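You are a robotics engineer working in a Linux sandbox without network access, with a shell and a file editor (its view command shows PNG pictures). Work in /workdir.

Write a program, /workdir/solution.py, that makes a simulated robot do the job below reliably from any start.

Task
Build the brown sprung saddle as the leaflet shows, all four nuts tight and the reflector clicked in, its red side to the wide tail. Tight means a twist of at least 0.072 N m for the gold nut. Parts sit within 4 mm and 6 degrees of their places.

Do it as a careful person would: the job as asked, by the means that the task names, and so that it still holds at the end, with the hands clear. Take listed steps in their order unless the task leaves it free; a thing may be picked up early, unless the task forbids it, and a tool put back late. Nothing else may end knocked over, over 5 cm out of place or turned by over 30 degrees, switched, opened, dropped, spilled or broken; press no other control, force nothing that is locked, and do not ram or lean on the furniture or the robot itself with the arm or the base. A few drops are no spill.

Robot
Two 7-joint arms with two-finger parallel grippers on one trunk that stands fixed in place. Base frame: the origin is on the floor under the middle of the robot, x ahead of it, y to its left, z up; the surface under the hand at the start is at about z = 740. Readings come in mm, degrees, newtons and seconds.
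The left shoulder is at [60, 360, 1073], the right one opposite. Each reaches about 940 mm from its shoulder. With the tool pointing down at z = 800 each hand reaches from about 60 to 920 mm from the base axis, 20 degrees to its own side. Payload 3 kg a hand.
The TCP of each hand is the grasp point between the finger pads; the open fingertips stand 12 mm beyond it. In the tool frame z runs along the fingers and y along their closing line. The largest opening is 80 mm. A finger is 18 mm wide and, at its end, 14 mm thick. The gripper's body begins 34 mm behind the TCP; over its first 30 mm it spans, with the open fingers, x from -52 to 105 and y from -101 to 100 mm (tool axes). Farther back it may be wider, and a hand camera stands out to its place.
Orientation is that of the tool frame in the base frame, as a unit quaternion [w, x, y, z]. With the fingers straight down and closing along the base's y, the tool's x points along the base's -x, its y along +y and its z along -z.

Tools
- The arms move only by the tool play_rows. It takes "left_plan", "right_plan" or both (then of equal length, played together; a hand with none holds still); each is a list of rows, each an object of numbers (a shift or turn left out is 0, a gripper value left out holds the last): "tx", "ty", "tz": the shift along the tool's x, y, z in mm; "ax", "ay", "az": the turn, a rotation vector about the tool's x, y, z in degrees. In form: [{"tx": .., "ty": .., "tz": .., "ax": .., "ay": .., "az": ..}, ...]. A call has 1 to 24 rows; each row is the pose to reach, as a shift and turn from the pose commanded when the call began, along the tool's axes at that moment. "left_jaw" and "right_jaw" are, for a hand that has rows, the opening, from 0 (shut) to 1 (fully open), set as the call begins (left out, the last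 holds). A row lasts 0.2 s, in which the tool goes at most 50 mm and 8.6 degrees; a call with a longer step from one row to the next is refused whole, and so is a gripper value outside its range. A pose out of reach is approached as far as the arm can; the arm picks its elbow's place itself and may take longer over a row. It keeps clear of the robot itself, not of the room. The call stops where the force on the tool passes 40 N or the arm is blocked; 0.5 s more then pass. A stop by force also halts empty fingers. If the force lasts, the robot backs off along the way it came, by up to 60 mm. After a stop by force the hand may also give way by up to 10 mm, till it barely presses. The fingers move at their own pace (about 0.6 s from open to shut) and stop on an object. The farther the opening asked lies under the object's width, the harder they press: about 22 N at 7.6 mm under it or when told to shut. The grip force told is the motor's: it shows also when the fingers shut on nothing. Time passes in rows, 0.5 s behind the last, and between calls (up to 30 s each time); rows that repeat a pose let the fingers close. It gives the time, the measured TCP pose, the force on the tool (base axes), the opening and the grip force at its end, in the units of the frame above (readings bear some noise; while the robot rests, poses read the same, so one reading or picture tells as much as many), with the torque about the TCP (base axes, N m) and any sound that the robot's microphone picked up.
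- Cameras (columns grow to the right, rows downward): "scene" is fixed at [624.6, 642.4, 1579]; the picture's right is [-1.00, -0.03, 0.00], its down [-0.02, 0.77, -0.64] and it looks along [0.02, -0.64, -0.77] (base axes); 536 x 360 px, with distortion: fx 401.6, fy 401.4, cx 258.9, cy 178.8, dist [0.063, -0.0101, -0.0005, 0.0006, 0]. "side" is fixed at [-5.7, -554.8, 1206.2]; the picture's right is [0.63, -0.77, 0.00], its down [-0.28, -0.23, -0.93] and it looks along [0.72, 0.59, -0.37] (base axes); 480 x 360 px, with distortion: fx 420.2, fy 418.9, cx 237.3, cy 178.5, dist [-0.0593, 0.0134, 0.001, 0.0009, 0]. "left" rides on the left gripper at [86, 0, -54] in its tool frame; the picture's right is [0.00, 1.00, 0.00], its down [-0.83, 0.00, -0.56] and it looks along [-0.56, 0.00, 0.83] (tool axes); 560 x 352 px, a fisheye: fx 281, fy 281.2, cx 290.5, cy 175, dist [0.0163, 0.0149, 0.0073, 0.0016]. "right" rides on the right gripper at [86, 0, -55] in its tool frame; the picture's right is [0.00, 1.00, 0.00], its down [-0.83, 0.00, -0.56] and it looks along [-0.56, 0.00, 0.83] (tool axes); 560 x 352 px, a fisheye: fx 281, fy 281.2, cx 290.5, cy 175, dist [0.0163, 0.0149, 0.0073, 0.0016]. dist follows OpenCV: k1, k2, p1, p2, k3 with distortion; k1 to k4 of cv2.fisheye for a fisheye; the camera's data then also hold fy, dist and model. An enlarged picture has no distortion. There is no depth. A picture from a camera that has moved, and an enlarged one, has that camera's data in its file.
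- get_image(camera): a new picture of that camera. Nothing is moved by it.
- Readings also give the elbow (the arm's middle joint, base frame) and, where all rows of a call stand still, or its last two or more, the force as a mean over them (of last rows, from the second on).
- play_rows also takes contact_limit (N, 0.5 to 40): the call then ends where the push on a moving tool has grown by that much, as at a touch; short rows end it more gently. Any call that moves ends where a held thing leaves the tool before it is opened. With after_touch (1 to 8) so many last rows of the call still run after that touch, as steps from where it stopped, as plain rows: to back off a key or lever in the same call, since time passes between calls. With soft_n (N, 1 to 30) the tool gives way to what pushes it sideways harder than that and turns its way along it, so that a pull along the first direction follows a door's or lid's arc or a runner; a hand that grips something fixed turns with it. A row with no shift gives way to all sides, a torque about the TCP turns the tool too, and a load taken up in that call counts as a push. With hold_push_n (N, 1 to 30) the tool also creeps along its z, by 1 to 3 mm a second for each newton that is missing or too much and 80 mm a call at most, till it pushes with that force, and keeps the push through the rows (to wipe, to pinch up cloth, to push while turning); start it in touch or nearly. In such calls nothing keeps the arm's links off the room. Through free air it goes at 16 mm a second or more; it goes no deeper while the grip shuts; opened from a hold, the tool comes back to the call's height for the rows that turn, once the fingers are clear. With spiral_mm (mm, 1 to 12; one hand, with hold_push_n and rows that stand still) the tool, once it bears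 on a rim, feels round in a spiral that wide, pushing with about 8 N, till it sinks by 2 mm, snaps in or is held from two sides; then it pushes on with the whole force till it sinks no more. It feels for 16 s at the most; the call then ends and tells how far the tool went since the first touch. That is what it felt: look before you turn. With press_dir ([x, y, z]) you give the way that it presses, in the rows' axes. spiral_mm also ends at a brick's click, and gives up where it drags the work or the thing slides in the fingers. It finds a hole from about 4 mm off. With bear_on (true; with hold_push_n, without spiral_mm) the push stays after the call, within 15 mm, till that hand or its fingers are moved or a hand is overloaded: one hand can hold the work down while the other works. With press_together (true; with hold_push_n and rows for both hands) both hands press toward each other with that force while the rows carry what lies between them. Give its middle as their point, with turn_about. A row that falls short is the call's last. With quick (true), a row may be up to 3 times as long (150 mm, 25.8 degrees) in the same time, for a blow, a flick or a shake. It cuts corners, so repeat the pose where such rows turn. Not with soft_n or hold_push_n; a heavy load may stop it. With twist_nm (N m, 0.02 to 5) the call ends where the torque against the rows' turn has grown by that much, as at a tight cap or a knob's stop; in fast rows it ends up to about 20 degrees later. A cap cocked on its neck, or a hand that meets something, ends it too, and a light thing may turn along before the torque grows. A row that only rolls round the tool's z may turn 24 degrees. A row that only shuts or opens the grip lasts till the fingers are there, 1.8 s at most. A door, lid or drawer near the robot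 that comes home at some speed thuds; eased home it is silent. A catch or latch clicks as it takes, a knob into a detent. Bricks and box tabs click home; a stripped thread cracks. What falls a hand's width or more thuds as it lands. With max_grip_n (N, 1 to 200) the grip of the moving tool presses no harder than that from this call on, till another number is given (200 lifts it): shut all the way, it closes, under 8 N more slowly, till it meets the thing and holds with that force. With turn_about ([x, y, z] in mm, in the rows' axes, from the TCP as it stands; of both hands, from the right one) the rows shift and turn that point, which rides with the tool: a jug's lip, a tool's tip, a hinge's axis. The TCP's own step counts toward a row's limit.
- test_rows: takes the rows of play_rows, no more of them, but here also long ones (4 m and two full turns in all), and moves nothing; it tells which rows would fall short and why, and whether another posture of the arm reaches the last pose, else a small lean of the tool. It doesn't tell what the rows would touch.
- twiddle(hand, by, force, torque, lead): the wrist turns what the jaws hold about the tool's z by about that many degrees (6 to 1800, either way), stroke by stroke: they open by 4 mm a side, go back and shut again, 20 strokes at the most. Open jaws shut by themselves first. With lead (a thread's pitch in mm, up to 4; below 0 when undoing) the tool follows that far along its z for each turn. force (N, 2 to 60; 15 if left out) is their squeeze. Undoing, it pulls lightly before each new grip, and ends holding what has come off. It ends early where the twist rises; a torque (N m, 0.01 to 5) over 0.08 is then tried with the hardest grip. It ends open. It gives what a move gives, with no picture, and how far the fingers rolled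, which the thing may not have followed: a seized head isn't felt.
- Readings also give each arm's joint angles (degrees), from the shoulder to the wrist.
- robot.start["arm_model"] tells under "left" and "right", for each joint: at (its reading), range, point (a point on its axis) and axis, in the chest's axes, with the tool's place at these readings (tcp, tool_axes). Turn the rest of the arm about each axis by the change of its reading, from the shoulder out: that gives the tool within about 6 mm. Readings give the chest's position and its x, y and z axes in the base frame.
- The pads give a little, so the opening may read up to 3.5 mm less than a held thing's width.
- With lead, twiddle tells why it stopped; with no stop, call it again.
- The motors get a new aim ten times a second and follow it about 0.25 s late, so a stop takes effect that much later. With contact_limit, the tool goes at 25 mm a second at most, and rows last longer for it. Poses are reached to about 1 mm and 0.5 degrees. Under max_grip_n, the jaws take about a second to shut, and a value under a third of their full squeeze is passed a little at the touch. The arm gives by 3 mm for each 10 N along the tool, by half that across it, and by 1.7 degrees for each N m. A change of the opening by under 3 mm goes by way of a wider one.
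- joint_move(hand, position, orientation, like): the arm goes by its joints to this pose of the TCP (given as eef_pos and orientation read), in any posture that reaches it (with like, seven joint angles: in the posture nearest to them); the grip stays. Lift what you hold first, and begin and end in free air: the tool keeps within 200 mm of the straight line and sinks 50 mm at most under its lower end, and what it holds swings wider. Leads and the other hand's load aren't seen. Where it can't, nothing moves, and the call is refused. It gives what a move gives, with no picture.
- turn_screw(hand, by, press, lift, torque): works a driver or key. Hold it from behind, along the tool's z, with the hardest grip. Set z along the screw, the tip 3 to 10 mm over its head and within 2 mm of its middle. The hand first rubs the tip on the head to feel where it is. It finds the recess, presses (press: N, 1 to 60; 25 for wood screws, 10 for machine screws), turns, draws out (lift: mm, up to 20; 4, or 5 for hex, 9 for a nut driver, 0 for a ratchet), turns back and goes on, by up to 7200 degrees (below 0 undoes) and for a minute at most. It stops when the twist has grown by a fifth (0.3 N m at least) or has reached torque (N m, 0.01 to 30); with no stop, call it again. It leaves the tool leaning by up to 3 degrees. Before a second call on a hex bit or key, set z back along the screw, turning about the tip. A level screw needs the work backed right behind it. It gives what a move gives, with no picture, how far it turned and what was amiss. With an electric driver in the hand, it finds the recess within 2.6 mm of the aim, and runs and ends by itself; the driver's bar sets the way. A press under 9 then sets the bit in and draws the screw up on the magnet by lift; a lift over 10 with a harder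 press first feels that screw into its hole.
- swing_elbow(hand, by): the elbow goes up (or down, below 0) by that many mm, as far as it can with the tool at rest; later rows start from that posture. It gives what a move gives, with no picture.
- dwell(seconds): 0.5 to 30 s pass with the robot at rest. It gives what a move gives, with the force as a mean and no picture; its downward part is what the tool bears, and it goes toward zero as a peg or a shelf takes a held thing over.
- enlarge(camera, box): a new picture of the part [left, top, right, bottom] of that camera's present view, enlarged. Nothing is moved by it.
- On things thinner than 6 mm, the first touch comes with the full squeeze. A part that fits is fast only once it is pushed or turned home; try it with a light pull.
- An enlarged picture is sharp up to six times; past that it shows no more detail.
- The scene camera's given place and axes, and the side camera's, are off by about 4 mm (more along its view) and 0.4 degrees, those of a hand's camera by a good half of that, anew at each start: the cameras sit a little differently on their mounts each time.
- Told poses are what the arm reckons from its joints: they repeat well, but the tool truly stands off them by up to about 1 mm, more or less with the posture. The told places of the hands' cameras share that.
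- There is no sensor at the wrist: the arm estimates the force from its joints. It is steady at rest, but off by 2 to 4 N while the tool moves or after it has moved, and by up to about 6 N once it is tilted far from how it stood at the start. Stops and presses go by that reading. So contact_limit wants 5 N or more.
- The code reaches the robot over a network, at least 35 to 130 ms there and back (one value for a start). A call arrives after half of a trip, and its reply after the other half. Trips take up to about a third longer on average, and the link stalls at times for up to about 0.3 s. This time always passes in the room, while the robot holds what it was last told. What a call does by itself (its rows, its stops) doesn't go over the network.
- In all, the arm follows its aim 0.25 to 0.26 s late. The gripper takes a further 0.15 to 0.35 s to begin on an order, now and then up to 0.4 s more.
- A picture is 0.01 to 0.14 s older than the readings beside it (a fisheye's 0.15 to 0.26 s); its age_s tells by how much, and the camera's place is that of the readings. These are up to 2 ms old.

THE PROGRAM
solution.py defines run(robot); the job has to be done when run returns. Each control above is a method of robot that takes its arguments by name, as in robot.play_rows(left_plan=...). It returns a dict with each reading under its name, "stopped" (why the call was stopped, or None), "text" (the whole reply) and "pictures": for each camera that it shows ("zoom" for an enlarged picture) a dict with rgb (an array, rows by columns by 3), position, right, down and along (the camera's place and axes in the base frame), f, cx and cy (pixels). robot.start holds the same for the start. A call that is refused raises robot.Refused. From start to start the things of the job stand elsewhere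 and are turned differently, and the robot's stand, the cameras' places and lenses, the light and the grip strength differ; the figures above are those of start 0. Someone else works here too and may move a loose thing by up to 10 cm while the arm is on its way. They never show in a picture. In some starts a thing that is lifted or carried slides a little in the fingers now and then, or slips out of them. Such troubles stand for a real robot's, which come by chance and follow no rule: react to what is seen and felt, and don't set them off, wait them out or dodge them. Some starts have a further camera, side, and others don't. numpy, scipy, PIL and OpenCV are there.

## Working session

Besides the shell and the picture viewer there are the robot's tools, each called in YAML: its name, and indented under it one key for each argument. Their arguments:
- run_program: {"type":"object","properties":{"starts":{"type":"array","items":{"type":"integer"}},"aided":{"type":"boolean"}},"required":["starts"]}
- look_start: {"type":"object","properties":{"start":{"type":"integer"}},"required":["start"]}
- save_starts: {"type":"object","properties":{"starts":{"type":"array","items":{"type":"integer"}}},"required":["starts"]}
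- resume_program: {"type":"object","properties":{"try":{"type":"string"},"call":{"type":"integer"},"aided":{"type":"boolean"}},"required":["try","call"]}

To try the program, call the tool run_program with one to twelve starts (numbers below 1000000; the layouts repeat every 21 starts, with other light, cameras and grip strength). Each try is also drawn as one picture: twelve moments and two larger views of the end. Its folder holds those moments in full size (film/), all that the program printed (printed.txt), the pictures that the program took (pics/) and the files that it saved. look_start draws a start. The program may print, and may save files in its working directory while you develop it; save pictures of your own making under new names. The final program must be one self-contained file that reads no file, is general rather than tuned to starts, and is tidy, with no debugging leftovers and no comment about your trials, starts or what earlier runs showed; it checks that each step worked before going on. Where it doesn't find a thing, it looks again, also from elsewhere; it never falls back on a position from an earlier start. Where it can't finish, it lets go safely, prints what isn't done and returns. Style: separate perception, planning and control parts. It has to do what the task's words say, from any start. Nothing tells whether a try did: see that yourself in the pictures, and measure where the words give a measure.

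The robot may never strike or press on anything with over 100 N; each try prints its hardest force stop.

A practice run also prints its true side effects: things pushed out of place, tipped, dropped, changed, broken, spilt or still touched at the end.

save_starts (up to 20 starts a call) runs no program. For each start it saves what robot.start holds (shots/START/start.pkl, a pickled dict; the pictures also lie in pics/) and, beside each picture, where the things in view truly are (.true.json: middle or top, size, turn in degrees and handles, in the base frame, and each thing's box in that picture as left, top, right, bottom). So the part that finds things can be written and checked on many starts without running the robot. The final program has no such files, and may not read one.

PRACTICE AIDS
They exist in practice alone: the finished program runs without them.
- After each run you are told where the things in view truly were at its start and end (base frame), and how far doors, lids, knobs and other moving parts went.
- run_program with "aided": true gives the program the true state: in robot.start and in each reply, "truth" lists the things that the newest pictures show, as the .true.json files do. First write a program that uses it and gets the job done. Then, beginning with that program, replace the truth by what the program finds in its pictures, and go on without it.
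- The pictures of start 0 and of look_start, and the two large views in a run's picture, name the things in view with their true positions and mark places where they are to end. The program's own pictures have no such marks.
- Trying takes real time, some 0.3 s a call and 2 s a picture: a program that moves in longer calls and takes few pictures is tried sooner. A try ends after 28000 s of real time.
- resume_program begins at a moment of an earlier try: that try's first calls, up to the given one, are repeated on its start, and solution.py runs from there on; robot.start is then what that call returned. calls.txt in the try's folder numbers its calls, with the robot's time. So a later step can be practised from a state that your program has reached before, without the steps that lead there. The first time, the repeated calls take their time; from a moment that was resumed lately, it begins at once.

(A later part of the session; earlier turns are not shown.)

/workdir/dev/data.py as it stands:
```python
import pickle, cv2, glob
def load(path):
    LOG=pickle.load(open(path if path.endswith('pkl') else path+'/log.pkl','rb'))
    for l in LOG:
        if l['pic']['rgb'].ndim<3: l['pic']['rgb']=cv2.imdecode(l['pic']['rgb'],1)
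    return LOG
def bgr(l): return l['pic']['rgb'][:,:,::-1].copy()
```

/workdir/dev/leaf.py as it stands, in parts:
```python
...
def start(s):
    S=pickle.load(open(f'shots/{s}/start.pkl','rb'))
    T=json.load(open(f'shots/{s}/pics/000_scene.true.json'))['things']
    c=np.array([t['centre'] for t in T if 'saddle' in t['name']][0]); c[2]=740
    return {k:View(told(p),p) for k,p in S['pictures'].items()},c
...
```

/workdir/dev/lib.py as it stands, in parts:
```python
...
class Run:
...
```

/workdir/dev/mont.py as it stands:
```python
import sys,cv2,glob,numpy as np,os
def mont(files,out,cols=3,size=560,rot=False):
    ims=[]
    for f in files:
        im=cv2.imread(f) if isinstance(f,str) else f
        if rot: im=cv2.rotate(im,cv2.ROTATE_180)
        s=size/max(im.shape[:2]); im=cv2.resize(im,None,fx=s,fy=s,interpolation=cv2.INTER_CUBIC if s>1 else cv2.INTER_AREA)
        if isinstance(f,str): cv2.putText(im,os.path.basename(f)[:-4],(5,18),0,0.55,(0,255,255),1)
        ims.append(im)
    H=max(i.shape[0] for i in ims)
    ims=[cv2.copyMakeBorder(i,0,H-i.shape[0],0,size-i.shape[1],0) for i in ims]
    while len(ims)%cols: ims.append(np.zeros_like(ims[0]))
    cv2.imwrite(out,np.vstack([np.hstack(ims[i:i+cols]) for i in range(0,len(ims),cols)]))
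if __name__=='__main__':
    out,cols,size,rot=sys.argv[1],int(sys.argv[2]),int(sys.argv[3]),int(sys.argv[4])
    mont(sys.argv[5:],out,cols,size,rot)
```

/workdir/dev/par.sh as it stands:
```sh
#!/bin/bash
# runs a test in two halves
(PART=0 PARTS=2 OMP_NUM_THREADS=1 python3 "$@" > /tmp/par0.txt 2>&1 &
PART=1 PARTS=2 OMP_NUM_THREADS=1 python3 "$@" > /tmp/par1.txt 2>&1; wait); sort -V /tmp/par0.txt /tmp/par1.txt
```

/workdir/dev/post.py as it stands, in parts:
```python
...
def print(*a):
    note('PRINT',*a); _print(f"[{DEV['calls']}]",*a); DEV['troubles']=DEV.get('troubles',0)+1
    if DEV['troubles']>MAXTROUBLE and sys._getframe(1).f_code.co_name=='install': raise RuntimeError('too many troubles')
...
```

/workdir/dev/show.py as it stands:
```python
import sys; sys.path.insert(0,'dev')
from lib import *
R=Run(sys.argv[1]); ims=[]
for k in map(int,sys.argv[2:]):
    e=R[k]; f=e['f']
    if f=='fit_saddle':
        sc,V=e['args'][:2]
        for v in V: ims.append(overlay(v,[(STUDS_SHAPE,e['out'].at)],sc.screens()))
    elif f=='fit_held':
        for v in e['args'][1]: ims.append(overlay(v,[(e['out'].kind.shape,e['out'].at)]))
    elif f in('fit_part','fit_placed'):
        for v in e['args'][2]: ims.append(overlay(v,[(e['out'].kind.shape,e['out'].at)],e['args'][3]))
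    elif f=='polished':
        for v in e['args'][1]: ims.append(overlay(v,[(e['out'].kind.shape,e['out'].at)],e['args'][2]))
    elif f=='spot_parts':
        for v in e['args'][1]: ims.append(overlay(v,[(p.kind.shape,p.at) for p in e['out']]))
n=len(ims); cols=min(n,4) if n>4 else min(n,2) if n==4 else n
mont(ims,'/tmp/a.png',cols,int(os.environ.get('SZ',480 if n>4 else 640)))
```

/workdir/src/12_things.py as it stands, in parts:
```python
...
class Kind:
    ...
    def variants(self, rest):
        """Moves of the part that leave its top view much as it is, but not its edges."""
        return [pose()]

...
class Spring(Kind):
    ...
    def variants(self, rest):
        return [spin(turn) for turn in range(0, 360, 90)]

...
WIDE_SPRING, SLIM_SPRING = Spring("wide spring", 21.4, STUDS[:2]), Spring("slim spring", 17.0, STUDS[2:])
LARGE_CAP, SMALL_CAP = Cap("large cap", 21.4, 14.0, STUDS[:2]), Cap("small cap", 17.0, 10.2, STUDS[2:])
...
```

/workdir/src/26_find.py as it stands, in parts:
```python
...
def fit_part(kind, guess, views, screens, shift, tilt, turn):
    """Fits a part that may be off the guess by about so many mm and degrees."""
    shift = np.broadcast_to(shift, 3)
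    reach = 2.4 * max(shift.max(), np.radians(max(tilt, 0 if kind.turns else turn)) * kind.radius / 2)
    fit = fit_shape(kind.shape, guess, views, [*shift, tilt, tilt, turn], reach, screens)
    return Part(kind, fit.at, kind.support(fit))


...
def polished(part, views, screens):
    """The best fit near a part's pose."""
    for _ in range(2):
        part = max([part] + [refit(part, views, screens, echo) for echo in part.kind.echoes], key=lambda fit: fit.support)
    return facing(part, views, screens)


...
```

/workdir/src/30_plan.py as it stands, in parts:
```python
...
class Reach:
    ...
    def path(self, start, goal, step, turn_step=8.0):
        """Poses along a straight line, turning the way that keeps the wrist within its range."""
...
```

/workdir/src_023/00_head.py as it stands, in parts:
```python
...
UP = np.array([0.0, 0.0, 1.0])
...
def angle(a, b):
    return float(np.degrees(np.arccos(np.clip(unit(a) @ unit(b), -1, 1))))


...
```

View /tmp/a.png

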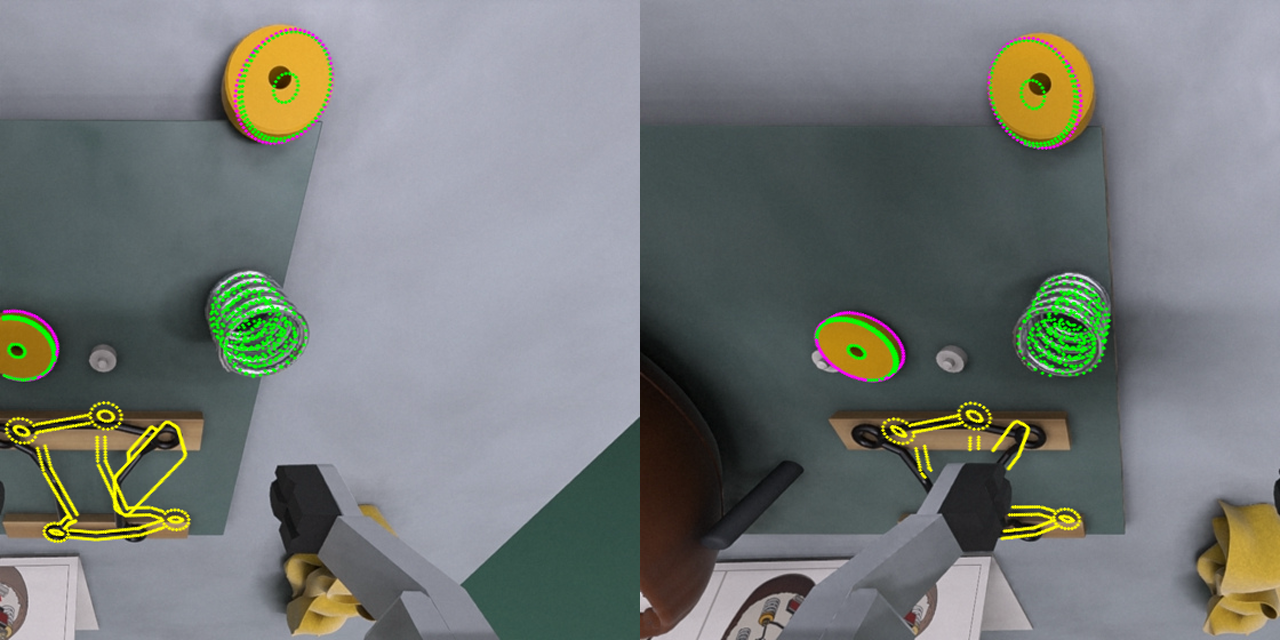

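```bash
cd /workdir; cat > dev/twintest.py <<'EOF'
import sys,time; sys.path.insert(0,'dev')
import lib
from lib import *
part=int(os.environ.get('PART',0)); parts=int(os.environ.get('PARTS',1))
TW={WIDE_SPRING:SLIM_SPRING,SLIM_SPRING:WIDE_SPRING,LARGE_CAP:SMALL_CAP,SMALL_CAP:LARGE_CAP}
def twin(p,views,screens):
    k=TW[p.kind]
    tries=[fit_part(k,p.at@v,views,screens,(4,4,5),k.wobble,k.whirl) for v in k.variants(0)]
    return polished(max(tries,key=lambda t:t.support),views,screens)
for n,d in enumerate(sorted(glob.glob('runs/028_*'))+sorted(glob.glob('runs/023_*'))[:6]):
    if n%parts!=part or not os.path.exists(d+'/log.pkl'): continue
    R=Run(d[5:])
    for k,l in enumerate(R.log):
        if l['f']!='polished': continue
        if 'spring' not in str(l['out']): continue
        e=R[k]; old=e['out']
        if not isinstance(old.kind,Spring): continue
        t0=time.time(); new=twin(old,*e['args'][1:]); dt=time.time()-t0
        print(d[5:],k,old.kind.name,f"{old.support:.2f} z {old.at[2,3]:.0f} tilt {angle(old.at[:3,2],UP):.0f} -> twin {new.support:.2f} moved {(new.at-old.at)[:3,3].round()} tilt {angle(new.at[:3,2],UP):.0f} diff {new.support-old.support:.2f}",f'{dt:.1f}s',flush=True)
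EOF
time dev/par.sh dev/twintest.py
```

```text
023_start12 11 wide spring 0.66 z 766 tilt 19 -> twin 0.56 moved [-6. -4.  9.] tilt 21 diff -0.10 3.6s
023_start12 20 wide spring 0.64 z 773 tilt 1 -> twin 0.58 moved [-2. -1.  2.] tilt 1 diff -0.06 3.6s
023_start12 21 wide spring 0.57 z 772 tilt 7 -> twin 0.55 moved [-4. -0.  7.] tilt 11 diff -0.02 3.4s
023_start12 36 wide spring 0.62 z 780 tilt 1 -> twin 0.61 moved [-1.  0. -4.] tilt 2 diff -0.01 3.4s
023_start12 48 slim spring 0.64 z 776 tilt 0 -> twin 0.42 moved [ 5. -3. -4.] tilt 4 diff -0.22 4.0s
023_start12 57 slim spring 0.68 z 762 tilt 0 -> twin 0.44 moved [ 7. -0. -9.] tilt 4 diff -0.24 5.0s
023_start13 11 wide spring 0.64 z 775 tilt 1 -> twin 0.59 moved [ 0. -0. -1.] tilt 1 diff -0.06 3.6s
023_start13 20 wide spring 0.66 z 773 tilt 1 -> twin 0.58 moved [ 0. -0.  2.] tilt 1 diff -0.08 3.3s
023_start13 30 slim spring 0.70 z 774 tilt 0 -> twin 0.42 moved [ 7. -1. -7.] tilt 4 diff -0.28 3.5s
023_start13 39 slim spring 0.68 z 763 tilt 1 -> twin 0.47 moved [ 4.  2. -2.] tilt 1 diff -0.21 3.5s
023_start14 11 wide spring 0.59 z 774 tilt 3 -> twin 0.55 moved [-2. -2.  8.] tilt 6 diff -0.04 3.5s
023_start14 21 wide spring 0.66 z 773 tilt 1 -> twin 0.54 moved [-2.  0.  9.] tilt 16 diff -0.12 3.3s
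023_start14 31 slim spring 0.69 z 774 tilt 0 -> twin 0.45 moved [ 1. -0. -1.] tilt 0 diff -0.24 4.7s
023_start14 40 slim spring 0.66 z 776 tilt 0 -> twin 0.41 moved [ 4. -3. -3.] tilt 2 diff -0.26 4.2s
023_start16 11 wide spring 0.64 z 774 tilt 1 -> twin 0.58 moved [-5. -0.  9.] tilt 4 diff -0.07 3.4s
023_start16 20 wide spring 0.65 z 768 tilt 16 -> twin 0.54 moved [-0. -1.  3.] tilt 27 diff -0.11 3.3s
023_start16 30 slim spring 0.67 z 774 tilt 0 -> twin 0.41 moved [ 7.  2. -7.] tilt 1 diff -0.26 3.7s
023_start16 39 slim spring 0.66 z 775 tilt 0 -> twin 0.42 moved [ 6.  1. -8.] tilt 7 diff -0.24 3.5s
023_start17 11 wide spring 0.61 z 775 tilt 1 -> twin 0.54 moved [-0.  2.  3.] tilt 2 diff -0.07 4.3s
023_start17 20 wide spring 0.58 z 776 tilt 1 -> twin 0.52 moved [-0. -0. -2.] tilt 0 diff -0.06 4.0s
023_start17 26 wide spring 0.50 z 774 tilt 2 -> twin 0.50 moved [ 3. -0. -1.] tilt 3 diff -0.00 4.4s
023_start17 27 wide spring 0.36 z 777 tilt 100 -> twin 0.43 moved [-5.  5.  1.] tilt 101 diff 0.06 4.9s
023_start17 33 wide spring 0.59 z 775 tilt 1 -> twin 0.51 moved [-2. -0.  2.] tilt 2 diff -0.07 3.9s
023_start17 43 slim spring 0.67 z 774 tilt 1 -> twin 0.39 moved [ 7.  2. -9.] tilt 1 diff -0.28 4.9s
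023_start17 52 slim spring 0.46 z 755 tilt 90 -> twin 0.35 moved [ 5. -1. -5.] tilt 87 diff -0.11 4.6s
023_start17 53 slim spring 0.55 z 755 tilt 90 -> twin 0.36 moved [-1. -2. -6.] tilt 90 diff -0.19 4.8s
023_start18 12 wide spring 0.58 z 774 tilt 0 -> twin 0.50 moved [ 1. -1.  2.] tilt 1 diff -0.07 3.6s
023_start18 21 wide spring 0.52 z 771 tilt 2 -> twin 0.47 moved [-1. -0. -4.] tilt 1 diff -0.05 3.8s
023_start18 31 slim spring 0.60 z 774 tilt 1 -> twin 0.38 moved [ 5. -3. -6.] tilt 2 diff -0.22 4.5s
023_start18 40 slim spring 0.72 z 776 tilt 0 -> twin 0.42 moved [ 4.  2. -4.] tilt 1 diff -0.30 4.9s
028_start20 11 wide spring 0.36 z 774 tilt 1 -> twin 0.32 moved [-5. -7. 11.] tilt 3 diff -0.05 3.4s
028_start20 15 wide spring 0.60 z 774 tilt 1 -> twin 0.52 moved [-3. -1.  5.] tilt 3 diff -0.07 3.4s
028_start20 25 wide spring 0.62 z 774 tilt 1 -> twin 0.58 moved [-0.  1.  1.] tilt 1 diff -0.04 3.3s
028_start20 35 slim spring 0.61 z 775 tilt 0 -> twin 0.42 moved [ 4.  2. -4.] tilt 1 diff -0.20 3.4s
028_start20 44 slim spring 0.60 z 763 tilt 0 -> twin 0.41 moved [ 4. -1. -4.] tilt 3 diff -0.19 3.4s
028_start43 12 wide spring 0.62 z 775 tilt 0 -> twin 0.51 moved [-2. -1.  6.] tilt 9 diff -0.11 3.1s
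028_start43 21 wide spring 0.63 z 776 tilt 0 -> twin 0.55 moved [ 0. -0.  2.] tilt 2 diff -0.08 3.2s
028_start43 27 wide spring 0.52 z 775 tilt 3 -> twin 0.51 moved [-3. -2.  1.] tilt 1 diff -0.01 3.4s
028_start43 37 slim spring 0.63 z 775 tilt 0 -> twin 0.38 moved [ 7. -0. -8.] tilt 1 diff -0.24 3.4s
028_start43 46 slim spring 0.63 z 775 tilt 0 -> twin 0.37 moved [ 6. -3. -6.] tilt 1 diff -0.26 3.4s
028_start44 11 wide spring 0.65 z 775 tilt 0 -> twin 0.58 moved [-3.  0.  5.] tilt 8 diff -0.08 3.1s
028_start44 20 wide spring 0.68 z 774 tilt 0 -> twin 0.56 moved [-2.  0.  4.] tilt 10 diff -0.12 3.1s
028_start44 30 slim spring 0.69 z 774 tilt 0 -> twin 0.40 moved [  8.  -0. -11.] tilt 5 diff -0.30 3.3s
028_start44 39 slim spring 0.62 z 774 tilt 1 -> twin 0.40 moved [ 5.  1. -4.] tilt 4 diff -0.22 3.3s
028_start45 11 wide spring 0.63 z 774 tilt 0 -> twin 0.57 moved [-1. -0.  5.] tilt 1 diff -0.06 3.2s
028_start45 20 wide spring 0.64 z 762 tilt 1 -> twin 0.58 moved [-4.  2.  6.] tilt 6 diff -0.06 3.1s
028_start45 30 slim spring 0.68 z 775 tilt 0 -> twin 0.43 moved [ 1. -2. -1.] tilt 7 diff -0.25 3.3s
028_start45 39 slim spring 0.71 z 775 tilt 1 -> twin 0.45 moved [  7.  -3. -10.] tilt 1 diff -0.26 3.5s
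028_start49 11 wide spring 0.66 z 774 tilt 1 -> twin 0.60 moved [-1. -0.  0.] tilt 1 diff -0.06 3.1s
028_start49 19 wide spring 0.70 z 773 tilt 1 -> twin 0.61 moved [ 0. -1.  6.] tilt 9 diff -0.09 3.0s
028_start49 30 slim spring 0.63 z 774 tilt 0 -> twin 0.40 moved [ 5.  2. -2.] tilt 0 diff -0.22 3.3s
028_start49 40 slim spring 0.68 z 762 tilt 0 -> twin 0.44 moved [ 6. -5. -9.] tilt 4 diff -0.24 3.4s
028_start50 10 wide spring 0.66 z 774 tilt 0 -> twin 0.57 moved [-5. -1.  3.] tilt 0 diff -0.09 3.6s
028_start50 18 wide spring 0.63 z 762 tilt 1 -> twin 0.55 moved [-4.  1.  7.] tilt 12 diff -0.08 3.2s
028_start50 28 slim spring 0.66 z 774 tilt 0 -> twin 0.42 moved [ 6. -2. -5.] tilt 6 diff -0.23 3.5s
028_start50 35 slim spring 0.68 z 762 tilt 1 -> twin 0.41 moved [ 4. -3. -2.] tilt 2 diff -0.26 3.5s
028_start50 44 slim spring 0.58 z 773 tilt 1 -> twin 0.45 moved [-1.  1.  3.] tilt 4 diff -0.13 3.4s
028_start51 11 wide spring 0.61 z 775 tilt 1 -> twin 0.57 moved [ 0. -0.  6.] tilt 2 diff -0.05 3.4s
028_start51 20 wide spring 0.60 z 774 tilt 1 -> twin 0.54 moved [ 1. -0.  2.] tilt 2 diff -0.06 3.3s
028_start51 30 slim spring 0.69 z 775 tilt 1 -> twin 0.43 moved [ 6.  1. -5.] tilt 6 diff -0.26 3.4s
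028_start51 39 slim spring 0.67 z 774 tilt 0 -> twin 0.41 moved [ 6.  0. -3.] tilt 8 diff -0.26 3.3s
028_start52 11 wide spring 0.61 z 775 tilt 1 -> twin 0.55 moved [-2. -4.  8.] tilt 9 diff -0.06 3.2s
028_start52 20 slim spring 0.65 z 775 tilt 0 -> twin 0.40 moved [ 6. -1. -4.] tilt 2 diff -0.25 3.6s
028_start52 25 wide spring 0.64 z 767 tilt 17 -> twin 0.54 moved [0. 2. 3.] tilt 23 diff -0.10 3.4s
028_start52 35 slim spring 0.71 z 763 tilt 1 -> twin 0.43 moved [  7.  -3. -10.] tilt 10 diff -0.29 3.4s
028_start52 44 slim spring 0.67 z 775 tilt 0 -> twin 0.40 moved [  7.   0. -11.] tilt 4 diff -0.28 3.4s
028_start53 11 wide spring 0.64 z 774 tilt 1 -> twin 0.58 moved [-4. -2.  7.] tilt 6 diff -0.05 3.1s
028_start53 20 wide spring 0.67 z 774 tilt 1 -> twin 0.56 moved [-3.  2.  2.] tilt 6 diff -0.11 3.1s
028_start53 30 slim spring 0.59 z 774 tilt 6 -> twin 0.43 moved [ 2.  3. -3.] tilt 10 diff -0.16 3.4s
028_start53 41 slim spring 0.69 z 762 tilt 0 -> twin 0.43 moved [ 5.  2. -4.] tilt 1 diff -0.27 3.5s
028_start57 11 wide spring 0.62 z 774 tilt 0 -> twin 0.55 moved [-1. -0.  7.] tilt 2 diff -0.08 3.3s
028_start57 20 wide spring 0.64 z 774 tilt 0 -> twin 0.57 moved [-4. -1.  1.] tilt 1 diff -0.07 3.4s
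028_start57 26 slim spring 0.59 z 779 tilt 3 -> twin 0.62 moved [ 4.  1. -4.] tilt 1 diff 0.02 3.5s
028_start57 27 slim spring 0.61 z 765 tilt 7 -> twin 0.61 moved [-8. -2.  9.] tilt 1 diff 0.00 3.5s
028_start57 30 slim spring 0.58 z 756 tilt 90 -> twin 0.36 moved [-3. -0. -2.] tilt 92 diff -0.22 3.7s
028_start57 33 slim spring 0.60 z 762 tilt 0 -> twin 0.36 moved [ 3.  4. -1.] tilt 2 diff -0.24 4.1s
028_start57 45 slim spring 0.63 z 756 tilt 90 -> twin 0.37 moved [-2.  0. -3.] tilt 91 diff -0.26 4.8s
028_start59 11 wide spring 0.65 z 774 tilt 0 -> twin 0.56 moved [ 0. -0.  2.] tilt 1 diff -0.09 3.3s
028_start59 20 wide spring 0.64 z 774 tilt 1 -> twin 0.51 moved [-0. -0. -1.] tilt 5 diff -0.13 3.5s
028_start59 30 slim spring 0.68 z 774 tilt 0 -> twin 0.40 moved [ 3.  4. -5.] tilt 4 diff -0.27 3.6s
028_start59 39 slim spring 0.49 z 756 tilt 89 -> twin 0.35 moved [ 4. -7. -2.] tilt 91 diff -0.14 3.7s
028_start59 40 slim spring 0.57 z 756 tilt 90 -> twin 0.37 moved [-0. -2. -6.] tilt 92 diff -0.20 3.6s
real	3m3.104s
user	4m56.360s
sys	0m0.711s
```

```bash
cd /workdir; grep -n "=========" runs/028_start20/dev.txt | tail -2; awk 'f{print} /========= reflector/{f=1}' runs/028_start20/dev.txt | grep -v "^        " | grep -v "plan_pick/likeliest" | tail -60 | cut -c1-230; ls shots | head -50 | tr '\n' ' '
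```

```text
410:[571 1123s] ========= nut [ 58. -33.  63.]
524:[752 1416s] ========= reflector [-108.    0.   20.]
[1082 2511s] #324 fit_part/refit 0s reflector [ 458.  -596.4  742.5] tilt 83 sup 0.12 moved [ 0.8 -2.  -0.5]
[1082 2511s] #325 spot_parts/inspect 4s 
[1086 2521s] #327 fit_part/refit 0s reflector [ 813.9 -320.6  768.1] tilt 7 sup 0.07 moved [-0.1 -1.  -0. ]
[1086 2521s] #328 spot_parts/inspect 9s 
[1090 2537s] #330 fit_part/refit 0s reflector [ 878.4 -361.9  763.1] tilt 5 sup 0.24 moved [0.3 0.7 0.5]
[1090 2537s] #331 spot_parts/inspect 4s 
[1090 2537s] PRINT reflector: none is to be found where a hand can take it
[1107 2568s] #332 spot_parts/_chart 29s 
[1112 2607s] #336 fit_part/refit 0s reflector [ 813.6 -312.7  767.6] tilt 18 sup 0.06 moved [-1.7 -0.4 -1.4]
[1112 2607s] #337 spot_parts/inspect 8s 
[1116 2626s] #340 fit_part/refit 0s reflector [ 879.  -380.7  754.3] tilt 11 sup 0.15 moved [-0.7  0.3 -2.1]
[1116 2626s] #341 spot_parts/inspect 4s 
[1120 2641s] #343 fit_part/refit 0s reflector [ 562.8 -164.5  771. ] tilt 14 sup 0.04 moved [-0.9  1.6 -0.9]
[1120 2641s] #344 spot_parts/inspect 3s 
[1133 2664s]    UNWOUND [  7.6 -39.7 -19.1 147.  -12.7  71.4  -3.2] off [-0.1  0.1  0.3]
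[1135 2667s] #345 spot_parts/_chart 40s 
[1139 2704s] #349 fit_part/refit 0s reflector [876.6 339.6 759. ] tilt 16 sup 0.01 moved [ 1.7  1.5 -0.3]
[1139 2704s] #350 spot_parts/inspect 2s 
[1143 2734s] #353 fit_part/refit 0s reflector [969.6 344.2 754.8] tilt 15 sup 0.01 moved [ 0.2 -2.   0.7]
[1143 2734s] #354 spot_parts/inspect 0s 
[1147 2752s] #356 fit_part/refit 0s reflector [912.6 335.4 760.2] tilt 20 sup 0.04 moved [ 1.1  3.3 -0.2]
[1147 2752s] #357 spot_parts/inspect 0s 
[1164 2779s] #358 spot_parts/_chart 49s 
[1169 2817s] #362 fit_part/refit 0s reflector [834.1 343.  752.6] tilt 7 sup 0.02 moved [-1.6 -1.2 -0.6]
[1169 2817s] #363 spot_parts/inspect 5s 
[1174 2842s] #366 fit_part/refit 0s reflector [ 433.2 -572.3  751.8] tilt 72 sup 0.11 moved [-1.3  2.7 -0.3]
[1174 2842s] #367 spot_parts/inspect 6s 
[1178 2861s] #369 fit_part/refit 0s reflector [ 868.8 -367.   765.1] tilt 28 sup 0.25 moved [-0.6 -2.2  0.4]
[1178 2861s] #370 spot_parts/inspect 3s 
[1178 2861s] #371 polished/inspect 1s reflector [ 872.9 -364.2  763. ] tilt 37 sup 0.59 moved [ 4.1  2.8 -2.1]
[1178 2861s] #372 plan_pick/choose 6s [ 872.9 -364.2  763. ] cost 14.7 right lean 15 turn 180 str 690 griplean 52 skew 0 spare True
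[1181 2878s] #373 fit_part/pick_up 0s reflector [ 872.5 -363.5  763. ] tilt 37 sup 0.64 moved [-0.3  0.7  0. ]
[1183 2882s]    ease True short [ 0.6 -0.3  0.5] F [-1.0, -1.0, 0.8] w 24.0
[1184 2883s]    jaws 10.5 grip 38.4 F [-1.3, -1.1, 0.6] off [ 0.6 -0.3  0.6]
[1188 2893s]     reply ["stopped in row 3 (right hand): the force on the tool changed by as much as was asked; the commanded pose now lies on the row's line, as far along as t"]  {'contact_limit': 12}
[1188 2893s]    ease False short [ 8.8  1.5 27.2] F [-0.9, -1.3, 6.4] w 9.8
[1189 2894s]     reply ["stopped in row 3 (right hand): the force on the tool changed by as much as was asked; the commanded pose now lies on the row's line, as far along as t"]  {'contact_limit': 12}
[1189 2894s]    ease False short [ 9.   1.9 26.2] F [-1.1, -2.1, 2.2] w 9.8
[1195 2903s] #375 fit_part/refit 0s reflector [ 599.8 -398.7  793.6] tilt 2 sup 0.23 moved [-2.3 -2.5 -0.5]
[1195 2903s] #376 spot_parts/inspect 4s 
[1199 2915s] #378 fit_part/refit 0s reflector [ 590.6 -380.4  757.8] tilt 90 sup 0.58 moved [ 0.1 -0.4  0.1]
[1199 2915s] #379 spot_parts/inspect 7s 
[1199 2915s] #380 polished/inspect 2s reflector [ 590.6 -380.4  757.8] tilt 90 sup 0.58 moved [0. 0. 0.]
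[1199 2915s] #381 plan_pick/choose 6s [ 590.6 -380.4  757.8] cost 10.3 right lean 49 turn 119 str 416 griplean 40 skew 0 spare True
[1201 2933s] #382 fit_part/pick_up 0s reflector [ 590.7 -380.4  757.6] tilt 91 sup 0.60 moved [ 0.   0.  -0.2]
[1203 2936s]    ease True short [ 0.6 -0.6  0.3] F [-1.3, 0.2, 1.0] w 68.0
[1204 2938s]    jaws 55.2 grip 38.0 F [-1.1, 0.8, 1.3] off [ 0.6 -0.6  0.2]
[1207 2945s]    ease True short [0.2 0.1 4.4] F [-2.8, -2.2, 10.1] w 55.4
[1213 2954s] #384 fit_part/refit 0s reflector [ 788.9 -396.6  772. ] tilt 1 sup 0.63 moved [-0.3  0.3 -0.2]
[1213 2954s] #385 spot_parts/inspect 10s 
[1213 2954s] #386 polished/inspect 2s reflector [ 788.9 -396.6  772.1] tilt 1 sup 0.63 moved [-0.  -0.   0.1]
[1213 2954s] #387 plan_pick/choose 0s [ 788.9 -396.6  772.1] cost 0.8 right lean 1 turn 90 str 647 griplean 0 skew 0 spare False
[1215 2968s] #388 fit_part/pick_up 0s reflector [ 788.7 -396.9  771.9] tilt 0 sup 0.72 moved [-0.2 -0.4 -0.2]
[1217 2971s]    ease True short [ 0.3 -0.   0.3] F [-1.3, -1.6, 1.3] w 68.0
[1218 2973s]    jaws 55.5 grip 37.8 F [-1.6, -1.6, 0.5] off [ 0.2 -0.1  0.1]
[1223 2982s] #389 fit_held/line_up 2s moved [-0.8  0.   0.4] axis [-0.2  2.4  0. ] reflector [559.5 -69.2 874.7] tilt 2 sup 0.80
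[1223 2982s] #390 fit_saddle/line_up 2s moved [-0.3 -1.4  0.1] 0.2 sup 0.66 n 224
[1225 2989s]     reply ['heard: snap', "stopped in row 7 (right hand): the force on the tool changed by as much as was asked; the commanded pose now lies on the row's line, as far along as t"]  {'contact_limit': 18}
[1225 2989s]    ease False short [ 0.  -0.7  8.7] F [-1.9, -1.5, 3.2] w 55.5
[1228 2998s] PRINT The saddle is built.
0 1 10 11 12 13 14 15 16 17 18 19 2 3 4 5 6 7 8 9 
```

```bash
cd /workdir; cat > /tmp/m.py <<'EOF'
import sys; sys.path.insert(0,'dev')
from lib import *
R=Run('028_start20')
for m in R.moves:
    if 1184<=m[0]<=1192 and m[1]!='look':
        r=m[3]; print(m[0],m[1],m[2],'\n    ',r['right_eef_pos'],r['right_orientation'],r['right_joint angles'],r['right_contact_force'],r.get('stopped'))
import json
S=pickle.load(open('shots/0/start.pkl','rb'))
print(S['arm_model']['right']['range'] if 'range' in S['arm_model']['right'] else S['arm_model']['right'])
EOF
python3 /tmp/m.py
```

```text
1184 play_rows {'right_plan': ({'tx': -0.0, 'ty': 0.0, 'tz': -0.0, 'ax': -0.0, 'ay': -0.0, 'az': 0.0}, 1), 'right_jaw': 0.0} 
     [876.9, -363.7, 773.4] [-0.008, 0.991, 0.002, 0.132] [-20.4, 73.7, 34.8, 58.1, -43.8, 43.7, -163.6] [-1.3, -1.1, 0.6] None
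1185 play_rows {'right_plan': ({'tx': 3.833, 'ty': -0.225, 'tz': -14.191, 'ax': -0.0, 'ay': -0.0, 'az': 0.0}, 6)} 
     [876.6, -363.2, 787.6] [-0.008, 0.991, 0.002, 0.132] [-20.9, 71.9, 35.1, 59.5, -43.5, 44.3, -163.4] [-0.7, -2.7, -0.5] None
1186 play_rows {'right_plan': ({'tx': -267.131, 'ty': 31.516, 'tz': -93.551, 'ax': -83.998, 'ay': 13.815, 'az': 126.072}, 24)} 
     [594.4, -397.4, 808.5] [-0.422, -0.234, 0.868, -0.115] [-0.6, 48.9, 5.7, 86.9, -23.9, 94.0, -15.6] [-1.6, -1.6, 1.9] None
1187 play_rows {'right_plan': ({'tx': -8.48, 'ty': 0.0, 'tz': 6.625, 'ax': 0.0, 'ay': 0.0, 'az': -0.0}, 2)} 
     [597.9, -396.9, 807.6] [-0.421, -0.232, 0.869, -0.118] [-0.4, 49.5, 5.6, 85.9, -24.0, 94.2, -15.4] [-1.3, -1.5, 25.5] None
1188 play_rows {'right_plan': ({'tx': -14.597, 'ty': 0.0, 'tz': 11.405, 'ax': 0.0, 'ay': 0.0, 'az': -0.0}, 4), 'contact_limit': 12} 
     [602.9, -395.2, 805.6] [-0.419, -0.232, 0.869, -0.119] [-0.1, 50.4, 5.4, 84.5, -24.0, 94.5, -15.4] [-0.9, -1.3, 6.4] stopped in row 3 (right hand): the force on the tool changed by as much as was asked; the commanded pose now lies on the row's line, as far along as the tool got
1189 play_rows {'right_plan': ({'tx': -16.182, 'ty': 3.482, 'tz': 23.382, 'ax': -0.629, 'ay': 0.326, 'az': -0.411}, 6), 'contact_limit': 12} 
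     [603.1, -394.8, 804.6] [-0.42, -0.232, 0.869, -0.118] [0.0, 50.4, 5.4, 84.5, -23.9, 94.4, -15.5] [-1.1, -2.1, 2.2] stopped in row 3 (right hand): the force on the tool changed by as much as was asked; the commanded pose now lies on the row's line, as far along as the tool got
1190 play_rows {'right_plan': ({'tx': 0.0, 'ty': 0.0, 'tz': 0.0, 'ax': 0.0, 'ay': -0.0, 'az': -0.0}, 1), 'right_jaw': 0.26} 
     [603.1, -394.7, 804.6] [-0.42, -0.232, 0.87, -0.119] [0.0, 50.4, 5.4, 84.5, -23.9, 94.4, -15.5] [-1.1, -0.9, 0.4] None
1191 play_rows {'right_plan': ({'tx': 29.599, 'ty': -0.385, 'tz': -23.336, 'ax': 0.0, 'ay': -0.0, 'az': -0.0}, 6)} 
     [603.1, -395.1, 842.9] [-0.419, -0.232, 0.87, -0.119] [0.0, 46.3, 5.5, 85.8, -23.6, 97.0, -16.5] [-0.8, -1.9, -0.9] None
1192 play_rows {'right_plan': ({'tx': 16.566, 'ty': -17.934, 'tz': -69.873, 'ax': 30.956, 'ay': -45.368, 'az': -65.032}, 14), 'right_jaw': 1.0} 
     [650.3, -387.8, 899.7] [-0.001, 0.767, -0.642, -0.001] [-27.3, 22.5, 25.3, 117.9, -13.8, 42.4, -93.6] [-1.7, -2.0, 0.3] None
[[-164.0, 164.0], [-99.0, 99.0], [-164.0, 164.0], [6.0, 174.0], [-164.0, 164.0], [-33.0, 179.0], [-209.0, 119.0]]
```

```bash
cd /workdir; SZ=640 python3 dev/show.py 028_start20 376 379; ls runs/028_start20 runs/028_start20/film; cat > /tmp/m.py <<'EOF'
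import sys; sys.path.insert(0,'dev')
from lib import *
R=Run('028_start20')
e=R[372]; p=e['out']; sc=e['args'][1]
print(p.spare, p.grip, p.tool, sc.board, sc.leaflet,sep='\n')
for q in sc.loose: print(q.kind.name,q.at[:3,3],q.support,q.close)
EOF
python3 /tmp/m.py
```

```text
runs/028_start20:
calls.txt
dev.txt
film
film.png
log.pkl
pics
printed.txt
solution.py

runs/028_start20/film:
00_0s.png
01_100s.png
02_204s.png
03_290s.png
04_453s.png
05_694s.png
06_1055s.png
07_1371s.png
08_1699s.png
09_2010s.png
10_2509s.png
11_2998s.png
[[   0.5     0.87    0.    593.  ]
 [  -0.87    0.5     0.   -398.  ]
 [   0.      0.      1.    771.88]
 [   0.      0.      0.      1.  ]]
[[-0.   -1.   -0.    0.  ]
 [-0.62  0.   -0.79  2.36]
 [ 0.79  0.   -0.62 10.85]
 [ 0.    0.    0.    1.  ]]
[[   0.97    0.      0.26  877.5 ]
 [   0.     -1.      0.02 -364.31]
 [   0.26   -0.02   -0.97  773.09]
 [   0.      0.      0.      1.  ]]
[[  1.    -0.    -0.   690.8 ]
 [  0.     1.     0.   -99.51]
 [ -0.    -0.     1.   829.88]
 [  0.     0.     0.     1.  ]]
[[  0.97   0.23   0.   923.63]
 [ -0.23   0.97  -0.   -42.24]
 [ -0.    -0.     1.   739.49]
 [  0.     0.     0.     1.  ]]
wide spring [564.33 198.15 774.27] 0.36173843579746134 True
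nut [934.17 348.18 742.02] 0.25484526261390317 False
nut [897.26 338.76 743.93] 0.2838283754477861 False
reflector [ 872.88 -364.18  763.  ] 0.5891571949350772 True
```

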